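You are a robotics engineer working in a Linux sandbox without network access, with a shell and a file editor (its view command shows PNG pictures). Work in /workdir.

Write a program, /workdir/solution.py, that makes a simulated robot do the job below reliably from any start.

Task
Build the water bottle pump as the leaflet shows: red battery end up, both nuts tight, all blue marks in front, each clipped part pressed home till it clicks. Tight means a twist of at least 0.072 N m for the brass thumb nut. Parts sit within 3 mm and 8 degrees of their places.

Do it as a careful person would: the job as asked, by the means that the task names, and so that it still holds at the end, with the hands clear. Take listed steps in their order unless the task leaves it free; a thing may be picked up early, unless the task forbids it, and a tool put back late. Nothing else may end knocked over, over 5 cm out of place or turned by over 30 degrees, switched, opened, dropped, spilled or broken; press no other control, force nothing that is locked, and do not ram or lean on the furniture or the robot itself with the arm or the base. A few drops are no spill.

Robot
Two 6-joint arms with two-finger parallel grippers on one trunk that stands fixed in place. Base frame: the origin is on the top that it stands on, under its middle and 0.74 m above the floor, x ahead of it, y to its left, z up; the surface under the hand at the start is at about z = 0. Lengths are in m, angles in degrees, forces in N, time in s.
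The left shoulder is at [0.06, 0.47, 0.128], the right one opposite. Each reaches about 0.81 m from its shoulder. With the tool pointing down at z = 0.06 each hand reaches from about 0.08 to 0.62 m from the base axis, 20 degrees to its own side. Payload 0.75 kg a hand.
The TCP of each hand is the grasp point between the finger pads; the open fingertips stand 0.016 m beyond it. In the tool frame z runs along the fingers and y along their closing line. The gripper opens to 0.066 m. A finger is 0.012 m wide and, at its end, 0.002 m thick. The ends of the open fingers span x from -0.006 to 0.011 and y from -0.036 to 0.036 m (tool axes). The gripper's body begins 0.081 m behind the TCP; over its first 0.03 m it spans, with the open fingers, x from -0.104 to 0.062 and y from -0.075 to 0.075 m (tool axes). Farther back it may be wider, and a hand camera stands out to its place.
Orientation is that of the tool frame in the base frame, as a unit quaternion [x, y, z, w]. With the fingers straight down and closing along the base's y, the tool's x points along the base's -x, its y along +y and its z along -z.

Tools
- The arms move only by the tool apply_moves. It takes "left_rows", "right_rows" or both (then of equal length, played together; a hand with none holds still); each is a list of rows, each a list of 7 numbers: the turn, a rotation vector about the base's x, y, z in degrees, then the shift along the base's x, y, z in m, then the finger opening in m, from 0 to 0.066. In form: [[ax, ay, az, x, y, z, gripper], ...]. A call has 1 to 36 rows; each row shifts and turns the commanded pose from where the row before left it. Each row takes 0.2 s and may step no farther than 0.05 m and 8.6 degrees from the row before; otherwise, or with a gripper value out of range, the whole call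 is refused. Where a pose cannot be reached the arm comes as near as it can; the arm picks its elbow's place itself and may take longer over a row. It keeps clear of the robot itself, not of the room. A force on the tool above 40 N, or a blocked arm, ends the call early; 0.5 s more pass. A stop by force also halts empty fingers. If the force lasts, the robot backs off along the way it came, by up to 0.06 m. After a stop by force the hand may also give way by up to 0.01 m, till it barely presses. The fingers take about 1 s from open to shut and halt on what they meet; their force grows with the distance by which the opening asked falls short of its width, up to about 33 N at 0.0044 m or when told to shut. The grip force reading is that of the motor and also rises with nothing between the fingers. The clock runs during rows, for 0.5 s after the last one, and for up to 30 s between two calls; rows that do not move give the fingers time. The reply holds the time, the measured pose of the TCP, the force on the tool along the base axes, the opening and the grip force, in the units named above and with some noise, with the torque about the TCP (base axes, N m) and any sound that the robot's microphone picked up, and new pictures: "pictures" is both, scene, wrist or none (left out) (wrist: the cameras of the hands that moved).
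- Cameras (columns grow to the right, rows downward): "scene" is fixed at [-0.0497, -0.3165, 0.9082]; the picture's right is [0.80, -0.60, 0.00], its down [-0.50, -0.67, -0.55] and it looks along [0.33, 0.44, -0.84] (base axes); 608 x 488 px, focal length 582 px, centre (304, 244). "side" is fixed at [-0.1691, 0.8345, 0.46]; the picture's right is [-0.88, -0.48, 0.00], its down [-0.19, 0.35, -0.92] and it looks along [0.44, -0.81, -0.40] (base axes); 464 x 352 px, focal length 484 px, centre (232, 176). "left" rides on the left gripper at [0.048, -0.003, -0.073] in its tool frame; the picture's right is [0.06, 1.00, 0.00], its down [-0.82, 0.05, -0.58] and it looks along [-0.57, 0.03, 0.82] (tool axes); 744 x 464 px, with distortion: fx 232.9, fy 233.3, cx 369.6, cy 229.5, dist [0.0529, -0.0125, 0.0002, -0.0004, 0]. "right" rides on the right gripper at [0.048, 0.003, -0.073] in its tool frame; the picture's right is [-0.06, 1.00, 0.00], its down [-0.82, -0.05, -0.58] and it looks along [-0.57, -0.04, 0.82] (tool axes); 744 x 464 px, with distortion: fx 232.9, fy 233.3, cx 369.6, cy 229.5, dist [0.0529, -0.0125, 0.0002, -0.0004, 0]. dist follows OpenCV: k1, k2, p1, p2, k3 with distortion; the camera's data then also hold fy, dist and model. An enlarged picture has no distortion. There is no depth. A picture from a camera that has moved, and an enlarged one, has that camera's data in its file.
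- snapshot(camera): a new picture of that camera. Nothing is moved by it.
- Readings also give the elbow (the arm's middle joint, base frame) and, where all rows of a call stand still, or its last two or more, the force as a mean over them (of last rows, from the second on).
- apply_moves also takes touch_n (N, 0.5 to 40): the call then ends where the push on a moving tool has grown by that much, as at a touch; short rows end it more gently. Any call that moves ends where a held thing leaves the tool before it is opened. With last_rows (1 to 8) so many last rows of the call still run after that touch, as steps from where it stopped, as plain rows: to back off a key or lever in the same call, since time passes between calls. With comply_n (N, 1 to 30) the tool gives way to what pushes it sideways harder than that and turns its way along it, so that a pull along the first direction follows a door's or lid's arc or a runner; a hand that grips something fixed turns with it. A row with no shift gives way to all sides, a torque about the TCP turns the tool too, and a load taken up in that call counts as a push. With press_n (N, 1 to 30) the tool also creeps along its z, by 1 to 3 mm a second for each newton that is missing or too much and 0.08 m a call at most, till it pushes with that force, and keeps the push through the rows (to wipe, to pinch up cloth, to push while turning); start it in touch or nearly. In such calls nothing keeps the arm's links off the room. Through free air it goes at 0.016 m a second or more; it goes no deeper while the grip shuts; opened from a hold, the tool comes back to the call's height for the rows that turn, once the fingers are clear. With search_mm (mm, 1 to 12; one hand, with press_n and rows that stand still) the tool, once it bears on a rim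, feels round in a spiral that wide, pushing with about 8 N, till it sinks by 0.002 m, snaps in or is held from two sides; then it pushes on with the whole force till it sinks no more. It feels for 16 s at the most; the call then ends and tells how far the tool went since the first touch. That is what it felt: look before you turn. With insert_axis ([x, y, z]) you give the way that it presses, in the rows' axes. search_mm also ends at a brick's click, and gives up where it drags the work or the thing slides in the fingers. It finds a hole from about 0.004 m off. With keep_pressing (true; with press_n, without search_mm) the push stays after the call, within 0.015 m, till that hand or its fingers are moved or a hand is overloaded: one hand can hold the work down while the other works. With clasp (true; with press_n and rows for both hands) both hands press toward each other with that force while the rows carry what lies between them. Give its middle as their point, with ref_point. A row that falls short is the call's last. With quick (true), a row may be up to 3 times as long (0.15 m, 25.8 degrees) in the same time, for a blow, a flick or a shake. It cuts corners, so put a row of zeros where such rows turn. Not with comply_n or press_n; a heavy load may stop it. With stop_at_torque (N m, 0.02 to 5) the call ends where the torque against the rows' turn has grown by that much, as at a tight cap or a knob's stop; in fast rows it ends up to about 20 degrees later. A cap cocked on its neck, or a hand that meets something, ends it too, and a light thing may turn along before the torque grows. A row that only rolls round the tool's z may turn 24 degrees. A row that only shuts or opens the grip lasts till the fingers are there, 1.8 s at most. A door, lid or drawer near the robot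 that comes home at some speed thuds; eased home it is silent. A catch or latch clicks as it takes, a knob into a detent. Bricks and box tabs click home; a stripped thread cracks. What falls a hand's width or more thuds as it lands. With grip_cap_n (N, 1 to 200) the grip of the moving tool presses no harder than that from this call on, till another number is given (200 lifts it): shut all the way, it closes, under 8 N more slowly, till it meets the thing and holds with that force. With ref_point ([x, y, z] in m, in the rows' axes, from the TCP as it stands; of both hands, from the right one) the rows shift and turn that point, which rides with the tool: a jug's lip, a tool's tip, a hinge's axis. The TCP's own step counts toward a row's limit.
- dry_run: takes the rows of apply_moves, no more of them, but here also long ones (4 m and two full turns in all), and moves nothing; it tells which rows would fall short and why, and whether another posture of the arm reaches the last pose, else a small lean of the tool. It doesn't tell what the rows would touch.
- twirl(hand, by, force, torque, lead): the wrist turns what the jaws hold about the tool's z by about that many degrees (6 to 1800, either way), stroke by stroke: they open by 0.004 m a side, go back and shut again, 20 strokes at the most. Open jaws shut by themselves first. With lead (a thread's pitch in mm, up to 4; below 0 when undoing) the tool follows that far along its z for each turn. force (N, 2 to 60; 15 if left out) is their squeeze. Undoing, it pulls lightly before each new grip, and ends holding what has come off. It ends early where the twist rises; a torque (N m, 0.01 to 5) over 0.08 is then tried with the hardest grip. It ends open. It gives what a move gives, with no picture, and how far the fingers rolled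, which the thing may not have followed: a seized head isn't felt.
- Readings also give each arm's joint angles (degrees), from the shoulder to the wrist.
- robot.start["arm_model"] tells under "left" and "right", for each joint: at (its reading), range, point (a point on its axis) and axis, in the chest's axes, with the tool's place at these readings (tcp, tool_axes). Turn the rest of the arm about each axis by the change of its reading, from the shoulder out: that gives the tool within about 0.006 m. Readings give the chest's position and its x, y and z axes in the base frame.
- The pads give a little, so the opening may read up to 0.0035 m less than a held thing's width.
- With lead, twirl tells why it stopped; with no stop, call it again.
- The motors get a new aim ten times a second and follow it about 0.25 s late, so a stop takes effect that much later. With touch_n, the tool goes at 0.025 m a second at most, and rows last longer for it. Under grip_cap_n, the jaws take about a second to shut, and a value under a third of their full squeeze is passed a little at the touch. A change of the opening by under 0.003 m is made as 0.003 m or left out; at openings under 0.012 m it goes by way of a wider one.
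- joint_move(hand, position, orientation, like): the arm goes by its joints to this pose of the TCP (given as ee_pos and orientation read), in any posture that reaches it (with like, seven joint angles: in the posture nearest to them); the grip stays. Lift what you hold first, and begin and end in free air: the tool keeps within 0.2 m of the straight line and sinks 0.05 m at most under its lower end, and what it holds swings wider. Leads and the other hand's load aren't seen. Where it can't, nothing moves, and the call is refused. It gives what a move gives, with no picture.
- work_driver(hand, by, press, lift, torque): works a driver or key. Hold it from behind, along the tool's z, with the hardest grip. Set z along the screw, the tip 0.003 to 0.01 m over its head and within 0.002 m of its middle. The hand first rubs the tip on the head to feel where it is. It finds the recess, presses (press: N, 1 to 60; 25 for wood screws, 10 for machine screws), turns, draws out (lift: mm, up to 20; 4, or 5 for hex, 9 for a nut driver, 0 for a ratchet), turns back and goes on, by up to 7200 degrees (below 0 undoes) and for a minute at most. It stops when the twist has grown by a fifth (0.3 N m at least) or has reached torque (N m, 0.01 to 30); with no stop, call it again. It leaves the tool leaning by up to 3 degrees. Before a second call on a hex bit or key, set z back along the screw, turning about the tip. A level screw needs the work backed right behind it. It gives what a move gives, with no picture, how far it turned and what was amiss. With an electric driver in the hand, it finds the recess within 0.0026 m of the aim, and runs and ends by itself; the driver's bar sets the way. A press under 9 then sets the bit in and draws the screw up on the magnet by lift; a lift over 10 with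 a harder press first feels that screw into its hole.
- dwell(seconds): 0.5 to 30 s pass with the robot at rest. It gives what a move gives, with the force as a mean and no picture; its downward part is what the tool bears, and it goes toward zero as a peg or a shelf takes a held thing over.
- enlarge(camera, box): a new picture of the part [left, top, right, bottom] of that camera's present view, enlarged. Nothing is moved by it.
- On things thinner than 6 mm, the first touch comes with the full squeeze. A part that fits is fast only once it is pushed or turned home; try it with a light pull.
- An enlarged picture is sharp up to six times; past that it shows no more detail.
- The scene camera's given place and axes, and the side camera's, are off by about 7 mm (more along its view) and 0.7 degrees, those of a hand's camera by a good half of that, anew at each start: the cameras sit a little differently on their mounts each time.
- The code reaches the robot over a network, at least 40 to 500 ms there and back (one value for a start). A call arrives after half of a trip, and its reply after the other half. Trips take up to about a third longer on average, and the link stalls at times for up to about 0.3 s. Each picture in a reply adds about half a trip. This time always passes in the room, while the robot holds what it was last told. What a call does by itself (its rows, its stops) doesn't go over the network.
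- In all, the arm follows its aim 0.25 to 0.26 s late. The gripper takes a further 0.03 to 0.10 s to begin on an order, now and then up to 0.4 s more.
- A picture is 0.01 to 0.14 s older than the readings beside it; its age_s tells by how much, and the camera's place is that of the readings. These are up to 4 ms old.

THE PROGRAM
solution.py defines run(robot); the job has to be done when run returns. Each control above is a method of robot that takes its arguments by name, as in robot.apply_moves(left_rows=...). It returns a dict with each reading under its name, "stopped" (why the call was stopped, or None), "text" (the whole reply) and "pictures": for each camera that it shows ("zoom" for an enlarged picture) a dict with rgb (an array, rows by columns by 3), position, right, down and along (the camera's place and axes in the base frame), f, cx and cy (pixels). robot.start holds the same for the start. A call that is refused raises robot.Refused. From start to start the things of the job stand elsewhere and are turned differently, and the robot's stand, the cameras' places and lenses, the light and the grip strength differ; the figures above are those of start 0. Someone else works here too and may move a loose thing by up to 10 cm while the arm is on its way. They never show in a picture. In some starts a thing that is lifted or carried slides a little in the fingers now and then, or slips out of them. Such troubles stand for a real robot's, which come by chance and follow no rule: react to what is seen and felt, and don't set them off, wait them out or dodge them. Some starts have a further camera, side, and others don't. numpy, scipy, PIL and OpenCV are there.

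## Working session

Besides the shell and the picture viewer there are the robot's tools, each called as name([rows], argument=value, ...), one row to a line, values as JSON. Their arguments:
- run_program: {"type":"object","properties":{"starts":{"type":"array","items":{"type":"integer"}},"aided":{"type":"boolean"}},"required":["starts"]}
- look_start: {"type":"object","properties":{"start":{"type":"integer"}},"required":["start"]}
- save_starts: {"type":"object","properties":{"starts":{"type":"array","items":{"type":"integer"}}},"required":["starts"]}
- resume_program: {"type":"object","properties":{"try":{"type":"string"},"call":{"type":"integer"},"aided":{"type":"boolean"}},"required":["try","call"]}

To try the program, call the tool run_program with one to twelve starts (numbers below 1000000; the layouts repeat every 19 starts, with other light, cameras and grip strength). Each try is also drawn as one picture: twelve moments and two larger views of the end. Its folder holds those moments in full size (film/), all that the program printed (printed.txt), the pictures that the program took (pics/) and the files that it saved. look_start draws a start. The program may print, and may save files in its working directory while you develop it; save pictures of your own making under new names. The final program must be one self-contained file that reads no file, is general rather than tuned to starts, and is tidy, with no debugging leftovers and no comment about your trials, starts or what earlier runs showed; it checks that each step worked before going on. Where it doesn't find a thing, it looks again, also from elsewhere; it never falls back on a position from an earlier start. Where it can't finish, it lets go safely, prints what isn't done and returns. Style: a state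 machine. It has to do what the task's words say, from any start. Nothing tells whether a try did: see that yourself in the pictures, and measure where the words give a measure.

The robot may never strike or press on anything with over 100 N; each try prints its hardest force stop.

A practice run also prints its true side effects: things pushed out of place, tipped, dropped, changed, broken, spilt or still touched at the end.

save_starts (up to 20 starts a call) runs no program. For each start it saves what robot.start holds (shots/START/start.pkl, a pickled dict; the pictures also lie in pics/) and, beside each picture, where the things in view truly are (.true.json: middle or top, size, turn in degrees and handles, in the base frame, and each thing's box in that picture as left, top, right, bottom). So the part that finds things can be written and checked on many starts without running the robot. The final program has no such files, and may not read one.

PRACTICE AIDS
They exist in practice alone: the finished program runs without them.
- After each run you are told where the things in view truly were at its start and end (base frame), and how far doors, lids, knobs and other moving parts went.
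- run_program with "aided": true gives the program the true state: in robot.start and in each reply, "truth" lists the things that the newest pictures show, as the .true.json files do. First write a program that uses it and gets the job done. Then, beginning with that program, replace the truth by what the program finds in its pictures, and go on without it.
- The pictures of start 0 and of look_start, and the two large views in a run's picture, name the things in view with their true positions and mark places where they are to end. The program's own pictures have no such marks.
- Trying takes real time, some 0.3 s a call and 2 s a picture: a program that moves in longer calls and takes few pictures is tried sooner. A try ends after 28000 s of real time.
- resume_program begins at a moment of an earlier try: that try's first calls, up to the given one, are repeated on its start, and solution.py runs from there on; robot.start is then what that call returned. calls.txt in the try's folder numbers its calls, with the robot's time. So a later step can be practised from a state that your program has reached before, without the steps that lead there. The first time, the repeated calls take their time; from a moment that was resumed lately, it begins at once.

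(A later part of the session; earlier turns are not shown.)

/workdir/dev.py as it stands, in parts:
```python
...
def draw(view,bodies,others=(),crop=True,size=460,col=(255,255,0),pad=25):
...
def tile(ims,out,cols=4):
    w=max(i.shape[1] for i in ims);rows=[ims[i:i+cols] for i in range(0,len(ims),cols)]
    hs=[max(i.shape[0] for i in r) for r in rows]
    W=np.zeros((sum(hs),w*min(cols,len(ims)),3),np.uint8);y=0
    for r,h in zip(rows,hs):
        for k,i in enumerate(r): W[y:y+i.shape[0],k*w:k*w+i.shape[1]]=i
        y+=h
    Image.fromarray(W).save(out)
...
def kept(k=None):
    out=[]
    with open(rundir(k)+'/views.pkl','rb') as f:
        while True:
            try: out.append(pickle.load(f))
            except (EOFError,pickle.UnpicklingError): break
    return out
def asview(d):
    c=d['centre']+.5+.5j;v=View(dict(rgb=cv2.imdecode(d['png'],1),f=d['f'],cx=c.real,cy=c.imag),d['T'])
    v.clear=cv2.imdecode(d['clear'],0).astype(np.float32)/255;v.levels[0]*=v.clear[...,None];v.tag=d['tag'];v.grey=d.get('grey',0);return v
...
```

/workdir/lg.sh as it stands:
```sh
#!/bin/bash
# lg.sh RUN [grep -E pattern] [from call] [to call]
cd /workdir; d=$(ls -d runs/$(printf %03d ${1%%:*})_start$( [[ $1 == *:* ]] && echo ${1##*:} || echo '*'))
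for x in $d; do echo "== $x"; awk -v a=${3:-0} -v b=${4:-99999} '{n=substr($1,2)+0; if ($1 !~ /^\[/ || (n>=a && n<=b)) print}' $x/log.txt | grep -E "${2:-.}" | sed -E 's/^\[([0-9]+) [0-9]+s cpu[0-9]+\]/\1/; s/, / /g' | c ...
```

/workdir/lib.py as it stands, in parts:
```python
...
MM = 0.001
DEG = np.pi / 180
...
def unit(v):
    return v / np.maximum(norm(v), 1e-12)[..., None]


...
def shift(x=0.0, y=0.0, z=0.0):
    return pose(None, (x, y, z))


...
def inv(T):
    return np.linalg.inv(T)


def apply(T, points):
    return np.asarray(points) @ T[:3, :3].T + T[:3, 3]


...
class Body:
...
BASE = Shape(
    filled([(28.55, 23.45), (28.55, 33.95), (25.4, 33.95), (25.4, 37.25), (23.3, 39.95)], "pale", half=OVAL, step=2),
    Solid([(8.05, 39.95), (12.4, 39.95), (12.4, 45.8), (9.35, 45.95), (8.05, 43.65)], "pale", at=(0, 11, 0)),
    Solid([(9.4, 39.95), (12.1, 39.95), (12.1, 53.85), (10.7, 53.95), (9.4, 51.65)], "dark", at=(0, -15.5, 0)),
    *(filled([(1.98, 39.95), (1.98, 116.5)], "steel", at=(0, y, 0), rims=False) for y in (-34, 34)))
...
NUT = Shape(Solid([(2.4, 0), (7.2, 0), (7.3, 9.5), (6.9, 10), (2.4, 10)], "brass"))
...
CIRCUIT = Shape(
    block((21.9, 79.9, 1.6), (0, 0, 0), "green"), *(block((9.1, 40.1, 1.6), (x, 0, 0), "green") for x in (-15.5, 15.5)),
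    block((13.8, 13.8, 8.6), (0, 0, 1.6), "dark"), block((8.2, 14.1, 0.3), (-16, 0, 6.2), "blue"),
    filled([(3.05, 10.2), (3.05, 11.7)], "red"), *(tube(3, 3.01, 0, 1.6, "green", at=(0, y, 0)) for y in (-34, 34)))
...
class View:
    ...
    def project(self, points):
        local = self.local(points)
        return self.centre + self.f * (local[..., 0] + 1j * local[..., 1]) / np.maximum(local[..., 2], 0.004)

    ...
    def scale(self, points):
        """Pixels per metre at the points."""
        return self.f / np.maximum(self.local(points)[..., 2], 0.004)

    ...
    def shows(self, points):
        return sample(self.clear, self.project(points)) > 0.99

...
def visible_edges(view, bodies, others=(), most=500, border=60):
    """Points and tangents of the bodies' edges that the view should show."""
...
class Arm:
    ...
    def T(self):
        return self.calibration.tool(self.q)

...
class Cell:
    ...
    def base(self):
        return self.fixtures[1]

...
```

```bash
cd /workdir && for r in 32 33; do W=135 ./lg.sh $r "(hold|gauge) nut|sunk nut|pump.*XXX" ; done | sed 's/runs.0//' | awk '/^==/{printf "%s\n",$0;next}{print}' | cut -c1-125
```

```text
== 32_start31
445 hold nut [1.0 1.0] 0.698 71 [0.03 0.82 -0.01 0.46 0.12 -2.27] 12.9
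452 gauge nut [1.0 0.83] 0.525 116 [-0.31 -1.08 0.0 -0.55 -0.24 0.42] 12.6
458 sunk nut 0 4.061
529 hold nut [1.0 0.84] 0.694 71 [-0.1 0.37 0.01 0.41 -0.04 -0.05] 12.6
536 gauge nut [1.0 0.82] 0.638 106 [0.1 -0.7 -0.0 -0.84 -0.24 -0.02] 12.6
543 sunk nut 0 4.103
== 32_start32
406 hold nut [1.0 0.98] 0.586 81 [-0.09 -0.14 0.01 -0.12 -0.1 -0.73] 13.3
414 gauge nut [1.0 0.87] 0.542 71 [0.32 1.8 0.01 1.21 -0.39 -0.57] 13.3
423 sunk nut 0 3.743
496 hold nut [1.0 0.82] 0.628 75 [-0.16 0.44 0.01 -0.29 -0.21 -0.56] 13.3
502 hold nut [1.0 0.82] 0.695 75 [-0.08 0.04 0.0 0.01 -0.02 0.06] 13.3
524 hold nut [1.0 0.84] 0.702 73 [0.2 0.96 0.01 -0.66 -0.09 -0.45] 12.6
531 gauge nut [1.0 0.84] 0.575 137 [0.5 -0.33 -0.01 -1.56 -0.06 0.29] 12.6
537 sunk nut 0 3.925
== 32_start33
410 hold nut [1.0 0.94] 0.596 74 [-0.07 0.11 -0.01 -0.07 0.1 -0.88] 12.5
417 gauge nut [1.0 0.8] 0.61 130 [-0.12 -0.34 0.0 -0.9 -0.18 -0.55] 12.5
428 sunk nut 0 4.139
500 hold nut [1.0 0.89] 0.6 72 [-0.07 0.31 0.03 -0.02 -0.22 -0.68] 12.5
506 hold nut [1.0 0.83] 0.672 72 [0.12 0.24 0.01 0.11 -0.06 -0.09] 12.5
531 hold nut [1.0 0.87] 0.616 72 [0.03 0.08 0.0 0.14 -0.02 -0.4] 12.7
539 gauge nut [1.0 0.84] 0.666 61 [0.07 -1.38 -0.0 0.29 -1.05 -0.28] 12.7
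545 sunk nut 0 4.316
== 32_start34
421 hold nut [1.0 0.92] 0.62 74 [0.01 0.13 -0.02 0.41 0.15 -0.44] 13.1
428 gauge nut [1.0 0.82] 0.581 98 [0.33 0.77 -0.01 1.0 0.39 0.62] 13.1
434 sunk nut 0 7.48
441 sunk nut 1 3.362
513 hold nut [1.0 0.91] 0.627 78 [-0.0 0.47 -0.03 0.7 0.16 -0.39] 13.5
521 gauge nut [1.0 0.86] 0.678 161 [-0.08 0.09 -0.0 -1.14 0.35 -0.32] 13.5
528 sunk nut 0 4.149
== 32_start35
480 hold nut [1.0 0.9] 0.663 79 [0.17 0.3 -0.03 0.47 0.28 -0.37] 13.4
487 gauge nut [1.0 0.84] 0.518 134 [-0.62 -0.83 0.0 -0.99 0.26 0.22] 13.4
497 sunk nut 0 3.869
565 hold nut [1.0 0.85] 0.703 74 [-0.04 0.66 0.01 0.6 -0.31 -0.27] 12.5
568 hold nut [1.0 0.83] 0.722 74 [0.14 0.08 0.0 0.14 -0.07 -0.25] 12.5
590 hold nut [1.0 0.87] 0.671 75 [0.33 0.07 -0.04 0.32 0.26 -0.46] 13.2
597 gauge nut [1.0 0.82] 0.624 124 [-0.24 -0.59 -0.0 -1.23 0.32 0.21] 13.2
607 sunk nut 0 3.709
== 32_start36
415 hold nut [1.0 0.84] 0.75 73 [0.13 0.56 0.01 -0.42 -0.15 -0.37] 12.8
422 gauge nut [1.0 0.83] 0.58 124 [-0.85 -1.54 0.01 -0.56 -0.09 -0.35] 12.8
431 sunk nut 0 4.807
500 hold nut [1.0 0.85] 0.676 80 [-0.23 0.43 0.01 0.07 -0.06 -0.7] 13.6
508 gauge nut [1.0 0.85] 0.668 141 [-0.81 -0.84 0.0 -1.38 0.34 0.08] 13.6
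517 sunk nut 0 3.737
== 32_start37
416 hold nut [1.0 0.88] 0.644 73 [-0.11 0.92 0.01 0.31 -0.16 -0.52] 12.6
419 hold nut [1.0 0.83] 0.71 73 [0.08 0.08 0.0 0.13 -0.04 -0.2] 12.6
442 hold nut [1.0 0.84] 0.723 78 [-0.11 0.62 0.01 -0.16 -0.05 -0.42] 13.5
449 gauge nut [1.0 0.84] 0.498 133 [-1.17 -2.33 0.03 -0.73 0.23 -0.36] 13.5
458 sunk nut 0 4.215
528 hold nut [1.0 0.84] 0.688 78 [-0.24 0.3 0.01 -0.11 -0.17 -0.43] 13.5
536 gauge nut [1.0 0.88] 0.544 118 [-0.34 -0.37 0.0 -0.36 0.86 0.13] 13.5
547 sunk nut 0 3.708
== 32_start41
494 hold nut [1.0 0.87] 0.645 71 [-0.28 0.5 0.04 0.22 -0.24 -0.31] 12.6
501 gauge nut [1.0 0.85] 0.618 103 [-0.61 -1.19 0.01 -0.55 0.48 0.25] 12.6
512 sunk nut 0 4.053
598 hold nut [1.0 0.84] 0.65 71 [-0.42 0.5 0.03 -0.75 -0.21 -0.73] 12.6
605 gauge nut [1.0 0.84] 0.598 71 [-0.37 -0.87 0.02 -0.83 1.11 0.72] 12.6
613 sunk nut 0 3.654
== 32_start42
428 hold nut [1.0 0.85] 0.651 74 [-0.08 0.6 0.0 0.51 -0.07 -0.25] 12.6
431 hold nut [1.0 0.85] 0.669 71 [-0.13 -0.08 0.0 0.07 0.03 -0.14] 12.6
453 hold nut [1.0 0.87] 0.673 78 [0.07 0.28 0.02 0.3 -0.2 -0.4] 13.4
460 gauge nut [1.0 0.84] 0.475 121 [-0.25 -1.9 0.0 -0.56 -0.13 0.11] 13.4
465 sunk nut 0 4.467
536 hold nut [1.0 0.86] 0.646 79 [-0.12 0.63 0.02 0.22 -0.09 -0.17] 13.5
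543 gauge nut [1.0 0.84] 0.531 126 [-0.06 -1.03 -0.0 -1.17 -0.03 -0.32] 13.5
549 sunk nut 0 4.221
== 32_start44
521 hold nut [1.0 0.9] 0.573 76 [-0.01 0.72 -0.0 0.37 0.01 -0.55] 13.1
524 hold nut [1.0 0.87] 0.65 74 [-0.01 -0.08 0.0 0.19 0.0 -0.31] 12.9
549 hold nut [1.0 0.86] 0.657 73 [0.18 0.69 -0.01 0.32 0.07 -0.26] 12.5
556 gauge nut [1.0 0.83] 0.524 119 [-0.91 -2.05 0.01 -0.86 -0.37 -0.17] 12.5
563 sunk nut 0 4.392
635 hold nut [1.0 0.92] 0.633 74 [0.07 0.4 0.0 0.54 -0.01 -0.44] 12.9
642 gauge nut [1.0 0.86] 0.614 101 [-0.57 -1.0 0.0 -1.03 -0.07 -0.16] 12.9
650 sunk nut 0 4.086
== 32_start46
516 hold nut [1.0 0.95] 0.606 71 [-0.01 0.04 0.0 -0.07 -0.02 -0.82] 12.6
524 gauge nut [1.0 0.85] 0.671 64 [0.09 -1.44 0.0 -0.8 0.58 0.16] 12.6
532 sunk nut 0 4.394
604 hold nut [1.0 1.03] 0.687 75 [-0.11 0.54 0.01 0.37 -0.06 -2.27] 13.2
611 gauge nut [1.0 0.84] 0.479 53 [-0.23 -0.3 0.01 -0.78 0.74 1.06] 13.2
618 sunk nut 0 3.482
== 32_start49
508 hold nut [1.0 0.86] 0.671 72 [0.13 0.45 -0.05 -0.01 0.34 -0.34] 12.6
515 gauge nut [1.0 0.83] 0.56 129 [-0.32 -0.24 -0.01 -1.1 -0.54 -0.66] 12.6
522 sunk nut 0 3.788
593 hold nut [1.0 0.86] 0.656 76 [-0.17 0.29 0.0 0.03 -0.03 -0.67] 13.0
597 hold nut [1.0 0.85] 0.668 76 [0.09 0.27 0.0 0.16 -0.04 -0.17] 13.0
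621 hold nut [1.0 0.83] 0.702 76 [0.2 0.44 -0.05 0.08 0.38 -0.02] 13.0
628 gauge nut [1.0 0.84] 0.594 117 [-0.21 -0.54 -0.0 -0.94 0.25 -0.56] 13.0
635 sunk nut 0 3.587
== 33_start38
447 hold nut [1.0 0.96 0.87] 0.712 78 [0.22 0.37 -0.01 0.04 0.05 -0.68] 13.6
454 gauge nut [1.0 0.95 0.87] 0.519 135 [-0.35 -0.9 0.0 -1.17 -0.28 -0.24] 13.6
461 sunk nut 0 5.195
538 hold nut [1.0 0.95 0.85] 0.659 78 [0.28 0.37 -0.01 0.08 0.06 -0.51] 13.6
547 gauge nut [1.0 0.96 0.84] 0.452 74 [-0.06 -1.1 -0.01 -0.89 -0.81 -0.63] 13.6
557 sunk nut 0 8.754
566 sunk nut 1 8.759
574 gauge nut [1.0 0.88 0.83] 0.496 70 [0.31 -0.1 -0.09 0.13 -0.34 -0.04] 13.6
580 sunk nut 2 9.077
589 sunk nut 3 8.777
597 sunk nut 4 5.087
== 33_start39
452 hold nut [1.0 0.95 0.87] 0.699 75 [-0.06 0.72 0.0 0.8 -0.03 -0.35] 13.2
455 hold nut [1.0 0.95 0.83] 0.72 76 [-0.02 0.24 0.0 0.13 0.02 -0.13] 13.2
479 hold nut [1.0 0.96 0.85] 0.684 71 [-0.17 0.42 0.0 -0.24 -0.0 0.27] 12.5
486 gauge nut [1.0 0.96 0.83] 0.629 125 [0.25 -1.35 -0.0 -2.17 -0.51 0.71] 12.5
491 sunk nut 0 4.169
565 hold nut [1.0 0.95 0.84] 0.668 79 [-0.13 0.31 0.01 0.05 -0.05 -0.16] 13.4
573 gauge nut [1.0 0.94 0.82] 0.448 68 [0.15 0.82 -0.0 0.11 1.55 -0.61] 13.4
585 sunk nut 0 8.585
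593 sunk nut 1 8.309
601 gauge nut [1.0 0.95 0.83] 0.474 75 [-0.42 0.8 0.19 -0.51 -1.11 -0.17] 13.4
608 sunk nut 2 8.834
621 sunk nut 3 4.926
== 33_start40
411 hold nut [1.0 0.98 0.83] 0.723 76 [0.32 0.12 -0.03 -0.08 0.23 -0.6] 13.3
418 gauge nut [1.0 0.97 0.83] 0.555 128 [0.15 -0.29 -0.0 -0.47 -0.57 0.44] 13.3
424 sunk nut 0 3.828
495 hold nut [1.0 1.04 0.92] 0.63 76 [0.02 0.03 0.0 0.54 0.01 -1.39] 12.5
498 hold nut [1.0 0.95 0.83] 0.637 76 [-0.1 0.54 0.0 0.03 0.02 0.09] 12.5
524 hold nut [1.0 0.98 0.85] 0.687 79 [0.2 0.32 -0.04 0.37 0.23 -0.53] 13.3
531 gauge nut [1.0 0.96 0.83] 0.627 138 [0.07 -0.54 -0.0 -2.17 -0.06 -0.08] 13.3
539 sunk nut 0 3.55
== 33_start43
404 hold nut [1.0 0.96 0.85] 0.703 75 [0.11 0.41 0.0 0.1 -0.13 -0.47] 13.0
408 hold nut [1.0 0.96 0.83] 0.763 74 [0.07 0.18 -0.0 0.05 -0.01 0.0] 12.8
430 hold nut [1.0 0.95 0.85] 0.646 71 [0.06 0.48 -0.03 -0.24 0.19 -0.43] 12.4
437 gauge nut [1.0 0.89 0.8] 0.645 117 [0.02 -0.49 -0.0 -0.49 -0.3 0.56] 12.4
442 sunk nut 0 4.438
515 hold nut [1.0 0.93 0.84] 0.557 73 [0.09 0.63 -0.02 -0.09 0.18 -0.15] 12.8
523 gauge nut [1.0 0.93 0.81] 0.523 71 [-0.23 -1.82 -0.0 -0.51 0.62 0.84] 12.8
530 sunk nut 0 3.096
== 33_start45
394 hold nut [1.0 0.93 0.84] 0.604 71 [-0.08 0.83 -0.01 -0.1 0.05 -0.46] 12.6
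401 gauge nut [1.0 0.95 0.83] 0.55 125 [-0.5 -0.48 0.0 0.59 -0.03 0.95] 12.6
411 sunk nut 0 3.176
482 hold nut [1.0 0.97 0.84] 0.69 78 [-0.23 0.27 -0.0 -1.27 0.05 -0.98] 13.3
490 gauge nut [1.0 0.99 0.88] 0.495 72 [-0.27 0.28 0.0 -0.72 0.64 -0.45] 13.3
498 sunk nut 0 4.302
== 33_start47
434 hold nut [1.0 0.98 0.88] 0.541 79 [0.02 0.41 0.02 0.36 -0.12 -0.33] 13.3
441 gauge nut [1.0 1.1 0.97] 0.595 70 [0.37 -0.34 0.01 -0.11 -1.32 0.28] 13.3
450 sunk nut 0 7.717
456 sunk nut 1 7.015
462 gauge nut [1.0 1.05 0.86] 0.514 47 [0.81 0.06 -0.14 -0.08 -0.48 0.12] 13.3
465 hold nut [1.0 0.96 0.82] 0.469 78 [1.12 -1.01 -0.18 -0.11 1.24 -0.36] 13.3
473 gauge nut [1.0 0.49 0.86] 0.482 118 [-0.32 -6.69 -0.08 -0.38 0.24 0.33] 12.7
476 hold nut [1.0 0.94 0.82] 0.585 81 [-0.04 0.16 0.01 -0.01 -0.05 -0.21] 12.7
484 gauge nut [1.0 0.96 0.85] 0.634 116 [-0.35 1.3 0.02 0.35 -0.01 -0.18] 12.5
487 hold nut [1.0 0.93 0.84] 0.549 78 [0.07 -1.56 -0.0 -0.19 0.02 -0.31] 12.5
495 gauge nut [1.0 0.96 0.79] 0.635 67 [-0.16 -0.13 -0.04 -0.43 0.85 0.65] 12.5
498 hold nut [1.0 0.99 0.85] 0.549 79 [-0.63 -0.29 0.08 0.07 -0.63 -0.14] 12.5
508 gauge nut [1.0 0.93 0.82] 0.49 79 [-0.3 2.36 -0.0 -0.08 -0.06 -0.55] 12.5
511 hold nut [1.0 0.92 0.82] 0.628 77 [-0.08 -0.31 -0.0 0.51 0.02 0.19] 12.5
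519 gauge nut [1.0 0.97 0.84] 0.568 112 [-0.27 -0.02 -0.03 -1.71 -0.23 -0.25] 12.5
522 hold nut [1.0 1.0 0.86] 0.505 79 [0.31 -0.24 -0.03 1.45 0.2 0.59] 12.5
531 gauge nut [1.0 1.01 0.91] 0.65 98 [0.1 0.18 0.01 1.5 -0.78 -0.67] 12.5
534 hold nut [1.0 0.95 0.81] 0.496 78 [0.56 0.23 -0.05 -0.82 0.66 -0.52] 12.5
543 gauge nut [1.0 0.93 0.83] 0.473 98 [-0.16 3.76 -0.0 -0.54 -0.06 1.19] 12.5
546 hold nut [1.0 0.99 0.86] 0.493 74 [0.1 -1.34 -0.02 0.02 0.14 -0.19] 12.5
== 33_start48
491 hold nut [1.0 1.0 0.88] 0.584 72 [-0.14 0.04 0.06 -0.37 -0.4 -0.93] 12.5
498 gauge nut [1.0 0.96 0.84] 0.466 78 [-0.26 -0.76 0.01 -0.91 -0.23 0.68] 12.5
507 sunk nut 0 4.127
578 hold nut [1.0 0.95 0.87] 0.55 72 [0.12 0.74 -0.0 0.58 0.02 -0.33] 12.5
581 hold nut [1.0 0.97 0.84] 0.613 72 [0.09 -0.18 -0.0 0.13 -0.01 -0.29] 12.5
605 hold nut [1.0 0.99 0.87] 0.593 78 [-0.01 0.06 0.06 0.5 -0.37 -0.1] 13.3
612 gauge nut [1.0 0.97 0.84] 0.596 116 [-0.12 -0.81 0.01 -0.07 -0.22 0.08] 13.3
619 sunk nut 0 3.827
== 33_start50
463 hold nut [1.0 0.92 0.86] 0.673 80 [-0.15 0.92 0.03 0.98 -0.19 0.05] 13.5
470 gauge nut [1.0 0.98 0.85] 0.574 87 [0.0 -0.6 0.01 0.04 0.46 -0.2] 13.2
478 sunk nut 0 4.094
551 hold nut [1.0 0.93 0.85] 0.651 74 [0.12 0.58 0.0 -0.25 -0.02 -0.47] 12.5
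558 gauge nut [1.0 0.91 0.79] 0.647 124 [-0.21 -0.5 -0.01 0.32 -0.64 0.27] 12.5
569 sunk nut 0 4.029
== 33_start54
465 hold nut [1.0 1.03 0.91] 0.62 74 [0.1 0.08 0.01 0.51 -0.13 -1.32] 12.6
468 hold nut [1.0 0.91 0.83] 0.671 73 [-0.0 0.89 -0.0 0.05 -0.0 0.19] 12.6
491 hold nut [1.0 1.0 0.88] 0.706 77 [0.03 0.18 -0.01 0.17 0.1 -0.57] 13.3
499 gauge nut [1.0 0.96 0.84] 0.595 93 [0.39 -0.44 -0.0 -0.71 -0.6 0.05] 13.3
513 sunk nut 0 4.105
587 hold nut [1.0 0.95 0.86] 0.635 74 [-0.05 0.38 -0.01 -1.09 0.08 -0.96] 12.6
594 gauge nut [1.0 0.92 0.84] 0.541 136 [0.54 0.73 -0.01 -0.59 -0.14 1.71] 12.6
601 sunk nut 0 4.075
== 33_start56
414 hold nut [1.0 0.96 0.84] 0.704 71 [-0.08 0.26 0.02 -1.66 -0.17 -0.78] 12.5
421 gauge nut [1.0 0.95 0.84] 0.6 71 [-0.43 -1.15 0.0 -0.56 0.32 0.48] 12.5
431 sunk nut 0 4.852
504 hold nut [1.0 0.99 0.88] 0.557 78 [-0.0 0.47 0.02 -0.27 -0.27 -0.7] 13.4
511 gauge nut [1.0 0.96 0.87] 0.494 129 [0.31 -0.38 0.0 -1.4 -0.86 -0.25] 13.4
521 sunk nut 0 7.715
529 sunk nut 1 4.384
== 33_start60
408 hold nut [1.0 0.94 0.83] 0.651 78 [-0.05 0.3 0.0 -0.11 -0.02 -0.23] 13.3
415 gauge nut [1.0 0.96 0.83] 0.641 77 [-0.22 -0.11 0.0 0.61 1.16 0.29] 13.3
421 sunk nut 0 7.613
427 sunk nut 1 7.601
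433 gauge nut [1.0 0.95 0.82] 0.577 86 [-0.54 -0.89 0.13 -1.55 -0.37 -0.02] 13.3
442 sunk nut 2 4.195
514 hold nut [1.0 0.95 0.85] 0.698 76 [-0.04 0.58 0.0 0.87 -0.03 -0.02] 13.1
521 gauge nut [1.0 0.95 0.83] 0.696 140 [0.3 -0.52 -0.0 -0.37 0.24 0.19] 13.1
528 sunk nut 0 3.607
== 33_start63
509 hold nut [1.0 0.98 0.86] 0.694 70 [-0.11 0.4 0.0 0.38 -0.02 -0.3] 12.5
512 hold nut [1.0 0.96 0.84] 0.687 70 [-0.17 0.36 -0.0 0.06 0.04 0.01] 12.5
534 hold nut [1.0 1.01 0.88] 0.672 75 [0.17 0.06 0.0 0.9 -0.01 -0.97] 13.3
541 gauge nut [1.0 0.94 0.84] 0.622 81 [0.67 0.91 -0.0 -0.38 -0.42 1.08] 13.3
547 sunk nut 0 3.688
618 hold nut [1.0 0.95 0.85] 0.651 72 [0.19 0.24 0.0 0.38 -0.03 -0.09] 12.5
626 gauge nut [1.0 0.97 0.83] 0.516 75 [0.25 -2.07 -0.01 -0.73 -0.74 0.31] 12.5
635 hold nut [1.0 0.97 0.84] 0.59 70 [0.19 -0.01 -0.09 0.29 0.6 -0.18] 12.5
645 gauge nut [1.0 0.94 0.84] 0.485 115 [0.86 1.14 0.02 -1.53 -0.4 0.46] 12.5
651 sunk nut 0 7.119
658 sunk nut 1 6.837
664 gauge nut [1.0 0.94 0.85] 0.482 116 [-0.29 -0.76 -0.03 0.83 0.6 -0.22] 12.5
673 sunk nut 2 7.556
683 sunk nut 3 7.584
693 sunk nut 4 4.034
```

```bash
cd /workdir && sed -n 95,284p src/d_vision.py; cat src/c_parts.py
```

```text
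        """The convex outline of those points that lie before the camera."""
        pixels = self.project(points[self.local(points)[:, 2] > 0.004])
        pixels = np.column_stack([pixels.real, pixels.imag]) if len(pixels) else [[-99, -99]]
        return cv2.convexHull(np.clip(pixels, -3e4, 3e4).astype(np.int32))

    def colours(self, points):
        return log_colour(sample(self.rgb, self.project(points))) - self.grey

    def scale(self, points):
        """Pixels per metre at the points."""
        return self.f / np.maximum(self.local(points)[..., 2], 0.004)

    def trace(self, points, tangents):
        """Pixels of edge points and the unit normals of the edges in the picture."""
        pixels = self.project(points)
        along = self.project(points + 0.1 * MM * tangents) - pixels
        return pixels, 1j * along / (np.abs(along) + 1e-12)

    def shows(self, points):
        return sample(self.clear, self.project(points)) > 0.99

    def nearest_edges(self, pixels, normals, spread):
        """For each point the offset along its normal of the likeliest edge, and that edge's clarity."""
        reach = int(2.5 * np.max(spread)) + 2
        offsets = np.arange(-reach, reach + 1.0)
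        line = pixels[:, None] + offsets * normals[:, None]
        strength = np.sqrt(np.maximum(response(self.field, line, normals[:, None]), 0))
        left, middle, right = strength[:, :-2], strength[:, 1:-1], strength[:, 2:]
        clarity = (middle >= left) * (middle > right) * middle ** 2 / (middle ** 2 + self.noise)
        merit = clarity * middle ** 0.25 * np.exp(-0.5 * (offsets[1:-1] / spread[:, None]) ** 2)
        best = np.arange(len(pixels)), merit.argmax(1)
        curve = np.maximum(2 * middle[best] - left[best] - right[best], 1e-9)
        return offsets[1:-1][best[1]] + np.clip(0.5 * (right[best] - left[best]) / curve, -1, 1), clarity[best]


def unhidden(view, points, outward, bodies):
    keep = np.ones(len(points), bool)
    for body in bodies:
        keep[keep] = ~body.hides((points + 0.25 * MM * outward)[keep], view.eye)
    return keep


def visible_edges(view, bodies, others=(), most=500, border=60):
    """Points and tangents of the bodies' edges that the view should show."""
    found = []
    for body in bodies:
        points, tangents, outward = body.shape.edges(apply(inv(body.T), view.eye))
        found.append([apply(body.T, points), tangents @ body.T[:3, :3].T, outward @ body.T[:3, :3].T])
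    edges = np.concatenate(found, axis=1)
    pixels, (height, width) = view.project(edges[0]), view.clear.shape
    inside = (np.abs(pixels.real - width / 2) < width / 2 + border) & (np.abs(pixels.imag - height / 2) < height / 2 + border)
    across = norm(np.cross(edges[1], unit(edges[0] - view.eye)))
    edges = edges[:, inside & (across > np.arange(len(across)) * 0.618 % 1)]
    if edges.shape[1] > 2 * most:
        edges = edges[:, np.linspace(0, edges.shape[1] - 1, 2 * most).astype(int)]
    return edges[:2, unhidden(view, edges[0], edges[2], [*bodies, *others])]


def paint_match(views, body, others=()):
    """How well the faces that the views should show have their paints; small patches count for more."""
    points, normals = apply(body.T, body.shape.points), body.shape.normals @ body.T[:3, :3].T
    matches = {}
    for view in views:
        facing = np.flatnonzero(((unit(view.eye - points) * normals).sum(1) > 0.25) & view.shows(points))
        for paint in set(body.shape.paints[facing]):
            chosen = facing[body.shape.paints[facing] == paint]
            chosen = chosen[::1 + len(chosen) // 80]
            chosen = chosen[unhidden(view, points[chosen], normals[chosen], [body, *others])]
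            if len(chosen):
                matches.setdefault(paint, []).extend(likeness(view.colours(points[chosen]), paint))
    weights = [np.sqrt(len(values)) for values in matches.values()]
    return np.dot(weights, [np.mean(values) for values in matches.values()]) / max(sum(weights), 1)


def spread_of(turns, shifts, axes=np.eye(3), lever=np.zeros(3)):
    """Covariance of a twist from deviations (degrees, mm) along `axes`, turning about a point at -lever."""
    basis = np.zeros((6, 6))
    basis[:3, :3] = axes * turns * DEG
    basis[3:, 3:] = axes * shifts * MM
    basis[3:, :3] = np.cross(basis[:3, :3].T, lever).T
    return basis @ basis.T


@dataclass
class Fit:
    T: np.ndarray
    score: float
    count: int
    spread: np.ndarray
    views: int = 1


def refine(sights, start, prior, spread, widths=(1.5, 1.2, 0.8, 0.5, 0.3, 0.2)):
    """Robust least squares for the pose of edges; sights are (view, points, tangents) in the edges' frame."""
    T, stiffness = start, inv(spread)
    result, slack = Fit(T, 0.0, 0, spread), (0.1 if len(sights) == 1 else 0.25) * MM
    for width in widths:
        H, g = stiffness.copy(), stiffness @ twist_between(T, prior)
        agreement, shares = [], []
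        for view, points, tangents in sights:
            if len(points) == 0:
                continue
            points, tangents = apply(T, points), tangents @ T[:3, :3].T
            shown = view.shows(points)
            if not shown.any():
                continue
            points = points[shown]
            pixels, normals = view.trace(points, tangents[shown])
            scale = view.scale(points)
            search = np.clip(max(width * MM, slack) * scale, 0.8 + 1.5 * width, 14)
            offsets, clarity = view.nearest_edges(pixels, normals, search)
            radial = -((pixels - view.centre) * normals.conj()).real / view.f
            pull = scale[:, None] * np.column_stack([normals.real, normals.imag, radial]) @ view.T[:3, :3].T
            J = np.hstack([np.cross(points - T[:3, 3], pull), pull])
            weights = clarity / (1 + (offsets / search) ** 2) ** 2 / (1 + (0.25 * MM * scale) ** 2)
            H += J.T @ (weights[:, None] * J)
            g += J.T @ (weights * offsets)
            agreement.append(clarity * np.exp(-0.5 * offsets ** 2 / (0.6 + (slack * scale) ** 2)))
            bins = (np.angle(normals ** 2) // (np.pi / 6)).astype(int) % 12
            shares.append(np.bincount(bins)[bins] ** -0.5)
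            shares[-1] /= shares[-1].mean()
        if not agreement:
            return Fit(T, 0.0, 0, spread)
        T = nudged(T, np.linalg.solve(H, g))
        agreement = np.concatenate(agreement) * np.concatenate(shares)
        result = Fit(T, agreement.sum() / (len(agreement) + 8), len(agreement), inv(H), len(shares))
    return result


def best_shifts(view, points, tangents, reach):
    """Scores and shifts across the line of sight, up to `reach`, that lay edges well onto the picture."""
    thin = max(1, len(points) // 130)
    points, tangents = points[::thin], tangents[::thin]
    pixels, normals = view.trace(points, tangents)
    scale = np.median(view.scale(points))
    pitch = max(1.5, reach * scale / 14)
    steps = np.arange(-14, 15) * pitch
    steps = steps[np.abs(steps) <= reach * scale + pitch]
    grid = steps + 1j * steps[:, None]
    scores = response(view.blurred(0.6 * pitch), pixels + grid[..., None], normals).mean(-1).astype(np.float32)
    peaks = (scores == cv2.dilate(scores, np.ones((3, 3)))) & (scores > 0.6 * scores.max())
    return [(score, view.T[:3, :2] @ [move.real, move.imag] / scale) for score, move in zip(scores[peaks], grid[peaks])]


def scattered(spread, count):
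    """Twists drawn from a covariance, the first of them zero."""
    draws = np.random.default_rng(count).normal(size=(count, 6))
    draws[0] = 0
    return draws @ np.linalg.cholesky(spread).T


def fit_bodies(views, bodies, frame, spread, reach, others=(), tries=3, guesses=1):
    """Fit the pose of a frame that carries the bodies; they may lie `reach` off in the first view."""
    def sights_at(T):
        moved, back = [Body(body.shape, T @ inv(frame) @ body.T) for body in bodies], inv(T)
        edges = [visible_edges(view, moved, others) for view in views]
        return [(view, apply(back, e[0]), e[1] @ T[:3, :3]) for view, e in zip(views, edges)]

    sights = sights_at(frame)
    view, points, tangents = sights[0]
    starts = []
    if reach > 0 and len(points) > 8:
        middle = points.mean(0)
        ray = unit(apply(frame, middle) - view.eye)
        for twist in scattered(spread, guesses):
            T = nudged(frame, twist)
            aside = apply(frame, middle) - apply(T, middle)
            T = shift(*(aside - ray * (aside @ ray))) @ T
            starts += [(score, shift(*move) @ T)
                       for score, move in best_shifts(view, apply(T, points), tangents @ T[:3, :3].T, reach)]
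    starts = [T for _, T in sorted(starts, key=lambda start: -start[0])[:tries]] or [frame]
    best = max((refine(sights, T, frame, spread) for T in starts), key=lambda fit: fit.score)
    return refine(sights_at(best.T), best.T, frame, spread, widths=(0.6, 0.3, 0.2, 0.15, 0.15))


def board_guesses(view):
    """Fits of the board to a picture that shows the table, the best first."""
    rim = BOARD.solids[0].rim(2)[:2, ::3]
    points, tangents = apply(BOARD.solids[0].at, rim[0]), rim[1]
    places = np.stack(np.meshgrid(np.arange(0.15, 0.56, 0.01), np.arange(-0.3, 0.31, 0.01), BOARD_TOP), -1)
    edges, peaks = view.blurred(5 * MM * view.scale(places.mean((0, 1, 2)))), []
    for yaw in range(-30, 31, 2):
        T = turn(EZ, yaw)
        scores = response(edges, *view.trace(apply(T, points) + places, apply(T, tangents))).mean(-1).astype(np.float32)
        tops = scores == cv2.dilate(scores, np.ones((5, 5)))
        peaks += [(score, shift(*place[0]) @ T) for score, place in zip(scores[tops], places[tops])]
    fits = [fit_bodies([view], [Body(shape, T) for shape in (BOARD, BASE, *HOLDERS)], T, spread_of([0.7, 0.7, 2], 15),
                       0.015, tries=4, guesses=20)
            for _, T in sorted(peaks, key=lambda peak: -peak[0])[:4]]
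    return sorted(fits, key=lambda fit: -fit.score)


# ---------------------------------------------------------------------------
# The kit's parts, in mm, each upright as it sits in the pump with its front toward -x
# ---------------------------------------------------------------------------

OVAL = (0, 18)
BASE = Shape(
    filled([(28.55, 23.45), (28.55, 33.95), (25.4, 33.95), (25.4, 37.25), (23.3, 39.95)], "pale", half=OVAL, step=2),
    Solid([(8.05, 39.95), (12.4, 39.95), (12.4, 45.8), (9.35, 45.95), (8.05, 43.65)], "pale", at=(0, 11, 0)),
    Solid([(9.4, 39.95), (12.1, 39.95), (12.1, 53.85), (10.7, 53.95), (9.4, 51.65)], "dark", at=(0, -15.5, 0)),
    *(filled([(1.98, 39.95), (1.98, 116.5)], "steel", at=(0, y, 0), rims=False) for y in (-34, 34)))
VALVE = Shape(filled([(7.52, 0.15), (7.52, 11.2), (4, 14.8)], "red"))
BATTERY = Shape(filled([(8.91, 0.4), (8.91, 53.5), (8.91, 62.9)], "blue blue red red red"),
                filled([(3.93, 62.9), (3.93, 64.5)], "steel"))
HEAD = Shape(Solid([(CORE, 9), (8.2, 9), (8.2, 0), (13, 0), (13, 8.95), (13, 12.05), (13, 21.6), (12.6, 22.1),
                    (5.6, 22.1), (4.4, 19.5), (4.4, 15), (CORE, 15)], "dark" + " cream" * 3 + " dark" + " cream" * 7))
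MOTOR = Shape(filled([(2.7, 0), (3.75, 1), (3.75, 5.4)], "brass"),
              filled([(12, 5.4), (12, 34.35), (12, 38.8)], "steel steel dark dark dark"))
SPACER = Shape(tube(2.58, 5.97, 0, 66.9, "white"))
NUT = Shape(Solid([(2.4, 0), (7.2, 0), (7.3, 9.5), (6.9, 10), (2.4, 10)], "brass"))
RING = Shape(Solid([(9.7, 0), (16, 0), (16, 7.5), (15.6, 8), (9.7, 8)], "sky"))
KEY = Shape(filled([(2.9, 0), (2.9, 5.5)], "steel"), filled([(11.75, 5.5), (11.75, 13.2), (11.2, 14)], "steel"))
SHELL = Shape(tube(26, 28.5, 0, 94.4, "gloss gloss gloss dark", half=OVAL, step=2))
SHELL_MARK = np.array([(-28.7, y, z) for y in range(-5, 6, 2) for z in (3, 5.5, 8)]) * MM
SHELL_TURNS = shift(*SHELL.middle) @ np.array([np.eye(4), *(turn(axis, 180) for axis in np.eye(3))]) @ shift(*-SHELL.middle)
LID = Shape(
    filled([(25.4, 0), (25.4, 5.9), (28.5, 5.9), (28.5, 15.4), (26.05, 18)], "dark", half=OVAL, step=2),
    Solid([(3.3, 18), (8.87, 18), (8.87, 26.3), (4.5, 26.4), (3.3, 24.8)], "white", at=(0, -16, 0)),
    Solid([(4.4, 18), (8.03, 18), (8.03, 26), (5.6, 26), (4.4, 23.8)], "steel", at=(0, 26, 0)))
SPOUT_LINE = [(0, 0, 23.9), (0, 0, 35.3), (0, 2.5, 40.1), (0, 7.1, 42.65), (0, 56.3, 48.5), (0, 60.8, 47.6),
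              (0, 64.5, 44.2), (0, 70.4, 29.45)]
SPOUT_ARM = unit(np.subtract(SPOUT_LINE[4], SPOUT_LINE[3]))
SPOUT = Shape(filled([(2.75, 0.1), (3.82, 1.2), (3.82, 7)], "steel"), filled([(7.33, 7), (7.33, 23.9)], "dark", step=0.6),
              *(bar(a, b, 3.47, "steel") for a, b in zip(SPOUT_LINE, SPOUT_LINE[1:])))
CIRCUIT = Shape(
    block((21.9, 79.9, 1.6), (0, 0, 0), "green"), *(block((9.1, 40.1, 1.6), (x, 0, 0), "green") for x in (-15.5, 15.5)),
    block((13.8, 13.8, 8.6), (0, 0, 1.6), "dark"), block((8.2, 14.1, 0.3), (-16, 0, 6.2), "blue"),
    filled([(3.05, 10.2), (3.05, 11.7)], "red"), *(tube(3, 3.01, 0, 1.6, "green", at=(0, y, 0)) for y in (-34, 34)))
BOARD_TOP = 9 * MM
BOARD = Shape(block((269.7, 619.7, 8.7), (-20, 0, -9), "board", step=6))
HOLDERS = [Shape(solid) for solid in (
    tube(9.55, 13, 0.4, 11, "dark", at=(-35, 100, 0)), tube(4.55, 13.05, 0.4, 7, "dark", at=(-105, 225, 0)),
    tube(3.7, 10.5, 0.4, 8, "dark", at=(-105, -245, 0)), tube(4.3, 9.4, 0.2, 8.8, "dark", at=(50, -283, 0)),
    block((15.8, 6, 43.6), (50, -246, 0), "dark", step=2), tube(35, 35.95, 0, 13, "dark", step=2),
    *(block((31.6, 7.1, 11.8), (50, y, 0), "dark", step=2) for y in (141.8, 188.2)),
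    *(block((8.9, 33.5, 28.5), (x, 0, 0), "dark", step=2) for x in (-33.4, 33.4)))]
```

```bash
cd /workdir && export OMP_NUM_THREADS=1 OPENBLAS_NUM_THREADS=1 && cat > t13.py <<'EOF'
from dev import *
import lib
ims=[]
for spec in sys.argv[1:]:
    r,call=spec.split('@');call=int(call);K=kept(r)
    g=next(d for d in K if d['call']==call and d['tag'][0]=='gauge');p=next(d for d in K if d['call']==call and d['tag'][0]=='pump')
    nut=Body(NUT,g['tag'][2]);base=Body(BASE,p['tag'][2])
    for v in g['views'][:2]:
        V=asview(v)
        side=np.sign(apply(inv(base.T),nut.middle)[1]);tip=apply(base.T,np.array([0,34*side,113])*MM)
        E=visible_edges(V,[nut,base],[Body(CIRCUIT,base.T@shift(z=.1074))],most=6000);px=V.project(E[0]);px=px[V.shows(E[0])]
        c=V.project((tip+nut.middle)/2);s=V.scale(tip);h=int(0.024*s)
        l,t=int(c.real-h*.7),int(c.imag-h);k=420/(2*h)
        im=(255*(V.rgb/255.)**.7).astype(np.uint8);im=cv2.warpAffine(im,np.array([[k,0,-(l-.5)*k-.5],[0,k,-(t-.5)*k-.5]]),(294,420),flags=cv2.INTER_CUBIC)
        for q in px: cv2.circle(im,(int((q.real+.5-l)*k),int((q.imag+.5-t)*k)),0,(0,255,255),-1)
        w=unit(V.eye-tip);cv2.putText(im,f"{spec} az{np.arctan2(w[1],w[0])/DEG:.0f} el{np.arcsin(w[2])/DEG:.0f} {s/1000:.1f}px",(2,12),0,.42,(255,255,0));ims.append(im)
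tile(ims,'v/a.png',6)
EOF
python3 t13.py 33:38@547 33:39@573 33:47@441 33:56@511 33:60@415 33:63@645
```

```text
(no output)
```

View /workdir/v/a.png

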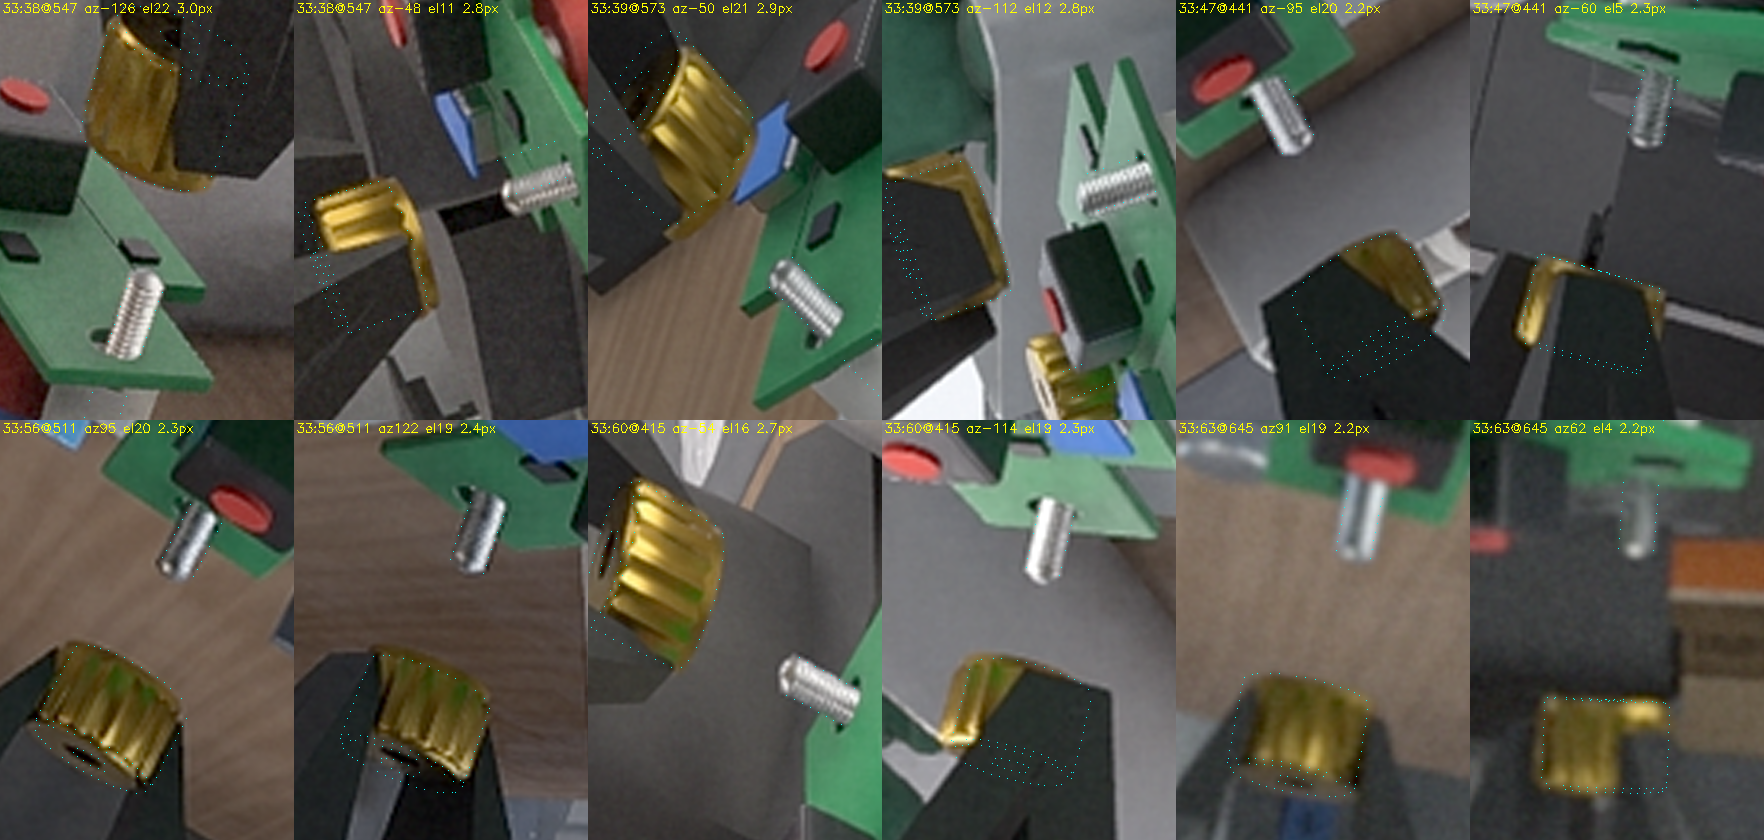

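```bash
cd /workdir && ./lg.sh 33:47 . 434 466; ./lg.sh 33:63 "sink|sunk" 645 693
```

```text
== runs/033_start47
434 hold nut [1.0 0.98 0.88] 0.541 79 [0.02 0.41 0.02 0.36 -0.12 -0.33] 13.3
434 STATE carrying nut 
434 plan nut 0.148 held l(33,8 t0@-3 x@-0 p0 c0 o3.0)
436   approach 20.5 [1.89 -1.16 3.18] [-0.62 -0.37 0.18] [4.9 -5.7 2.0]
441 gauge nut [1.0 1.1 0.97] 0.595 70 [0.37 -0.34 0.01 -0.11 -1.32 0.28] 13.3
441 pump 0.636 618 [-0.06 0.0 -0.15 -0.01 0.08 0.14] [0.0 0.0 0.71 0.16 -0.69 -0.23]
442   approach 17.5 [1.47 0.72 -1.51] [-0.13 0.08 0.56] [4.1 -4.7 1.3]
443   approach 14.5 [0.86 0.47 -0.11] [-0.25 0.08 0.69] [4.4 -4.8 0.7]
444   approach 11.5 [1.09 0.11 0.29] [-0.36 -0.03 0.69] [4.3 -4.7 1.6]
445   approach 17.5 [0.24 -0.45 -0.3] [-0.13 0.08 0.56] [-1.8 3.1 -2.7]
446   approach 14.5 [0.14 -0.28 0.4] [-0.13 0.08 0.57] [4.5 -6.4 1.1]
447   approach 11.5 [-0.35 0.38 -0.2] [-0.13 0.08 0.58] [3.6 -4.9 0.2]
448   sink 4.0 [0.19 0.17 7.7] [3.7 -5.4 2.7] 
449   sink 5.399 [0.33 0.13 7.7] [2.3 -2.3 5.0] 
450   sink 6.5 [0.74 -0.11 7.72] [1.2 -1.0 9.8] 
450 sunk nut 0 7.717
451   approach 16.717 [-0.21 0.41 0.89] [-0.6 -0.37 0.69] [-3.6 5.4 -1.1]
452   approach 13.717 [0.02 -0.31 -0.5] [-0.83 -0.48 0.7] [2.4 -2.5 1.2]
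453   approach 10.717 [-0.4 0.69 -1.21] [-0.71 -0.37 0.71] [2.0 -3.4 1.7]
454   sink 4.0 [0.43 -0.01 7.61] [2.7 -1.5 6.4] 
455   sink 4.0 [0.6 0.16 7.51] [2.1 -1.0 6.3] 
456   sink 6.5 [0.71 0.44 7.02] [0.9 -0.5 10.4] 
456 sunk nut 1 7.015
462 gauge nut [1.0 1.05 0.86] 0.514 47 [0.81 0.06 -0.14 -0.08 -0.48 0.12] 13.3
462 pump 0.217 624 [0.02 -0.03 0.4 -0.74 0.61 0.12] [0.0 0.0 0.56 0.15 -0.61 0.14]
462 TROUBLE the pump is not where it should be
462 STATE recovering nut 
463    > dwell {'seconds': 0.5} None []
464    > dwell {'seconds': 1.2} None []
465 hold nut [1.0 0.96 0.82] 0.469 78 [1.12 -1.01 -0.18 -0.11 1.24 -0.36] 13.3
465 STATE carrying nut 
465 plan nut 0.171 held l(33,8 t3@35 x@89 p3 c0 o3.0)
== runs/033_start63
649   sink 4.0 [-0.33 -0.35 7.8] [2.6 3.6 1.4] 
650   sink 5.416 [-0.07 0.02 7.07] [5.5 8.2 7.0] 
651   sink 6.5 [0.21 0.31 7.12] [1.8 2.5 7.8] 
651 sunk nut 0 7.119
655   sink 4.0 [0.29 0.31 9.83] [4.0 6.3 2.2] 
656   sink 4.0 [0.09 -0.02 6.82] [4.9 7.5 6.2] 
657   sink 4.518 [0.25 0.09 6.87] [4.8 8.3 6.7] 
658   sink 6.5 [0.34 0.24 6.84] [3.8 7.1 8.5] 
658 sunk nut 1 6.837
671   sink 4.0 [0.32 0.08 7.64] [3.5 5.2 3.8] 
672   sink 4.0 [0.41 0.07 7.6] [5.7 7.9 7.6] 
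673   sink 6.5 [0.47 0.08 7.56] [4.6 6.4 7.8] 
673 sunk nut 2 7.556
680   sink 4.0 [0.11 0.24 10.09] [5.3 7.9 2.0] 
681   sink 4.975 [-0.25 -0.0 7.51] [5.9 9.2 4.5] 
682   sink 4.0 [-0.17 0.14 7.59] [5.2 9.2 6.7] 
683   sink 6.5 [0.05 0.31 7.58] [4.5 6.8 8.8] 
683 sunk nut 3 7.584
690   sink 4.0 [0.14 -0.0 5.64] [4.8 6.5 2.7] 
691   sink 5.641 [-0.26 -0.24 4.36] [4.9 7.5 7.0] 
692   sink 4.0 [0.18 -0.56 3.99] [4.8 5.8 7.8] 
693   sink 6.5 [0.74 -0.2 4.03] [1.9 2.1 8.6] 
693 sunk nut 4 4.034
```

```bash
cd /workdir && cat sh2.py; cat > t14.py <<'EOF'
from dev import *
ims=[]
for spec in sys.argv[1:]:
    r,call=spec.split('@');call=int(call);K=kept(r)
    g=next(d for d in K if d['call']==call and d['tag'][0]=='gauge')
    for v in g['views']:
        V=asview(v);ims.append(draw(V,[Body(NUT,g['tag'][2])],crop=False,size=560))
tile(ims,'v/a.png',3)
EOF
python3 t14.py 33:47@441 33:47@462
```

```text
from dev import *
# sh2.py RUN:start@call,call[/tag] ...
ims=[]
for a in sys.argv[1:]:
    r,rest=a.split('@');calls,_,tags=rest.partition('/');calls=[int(x) for x in calls.split(',')]
    for d in kept(r):
        t=d['tag']
        if d['call'] in calls and t[0]!='identify' and (not tags or t[0] in tags):
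            for v in d['views']:
                im=draw(asview(v),[Body(BASE if t[0]=='pump' else KINDS[t[1]].shape,t[2])],crop=False,size=540)[:,85:-85].copy()
                cv2.putText(im,f"{r} {d['call']} {t[0]}",(4,14),0,.5,(0,255,255));ims.append(im)
tile(ims,'v/a.png',4)
```

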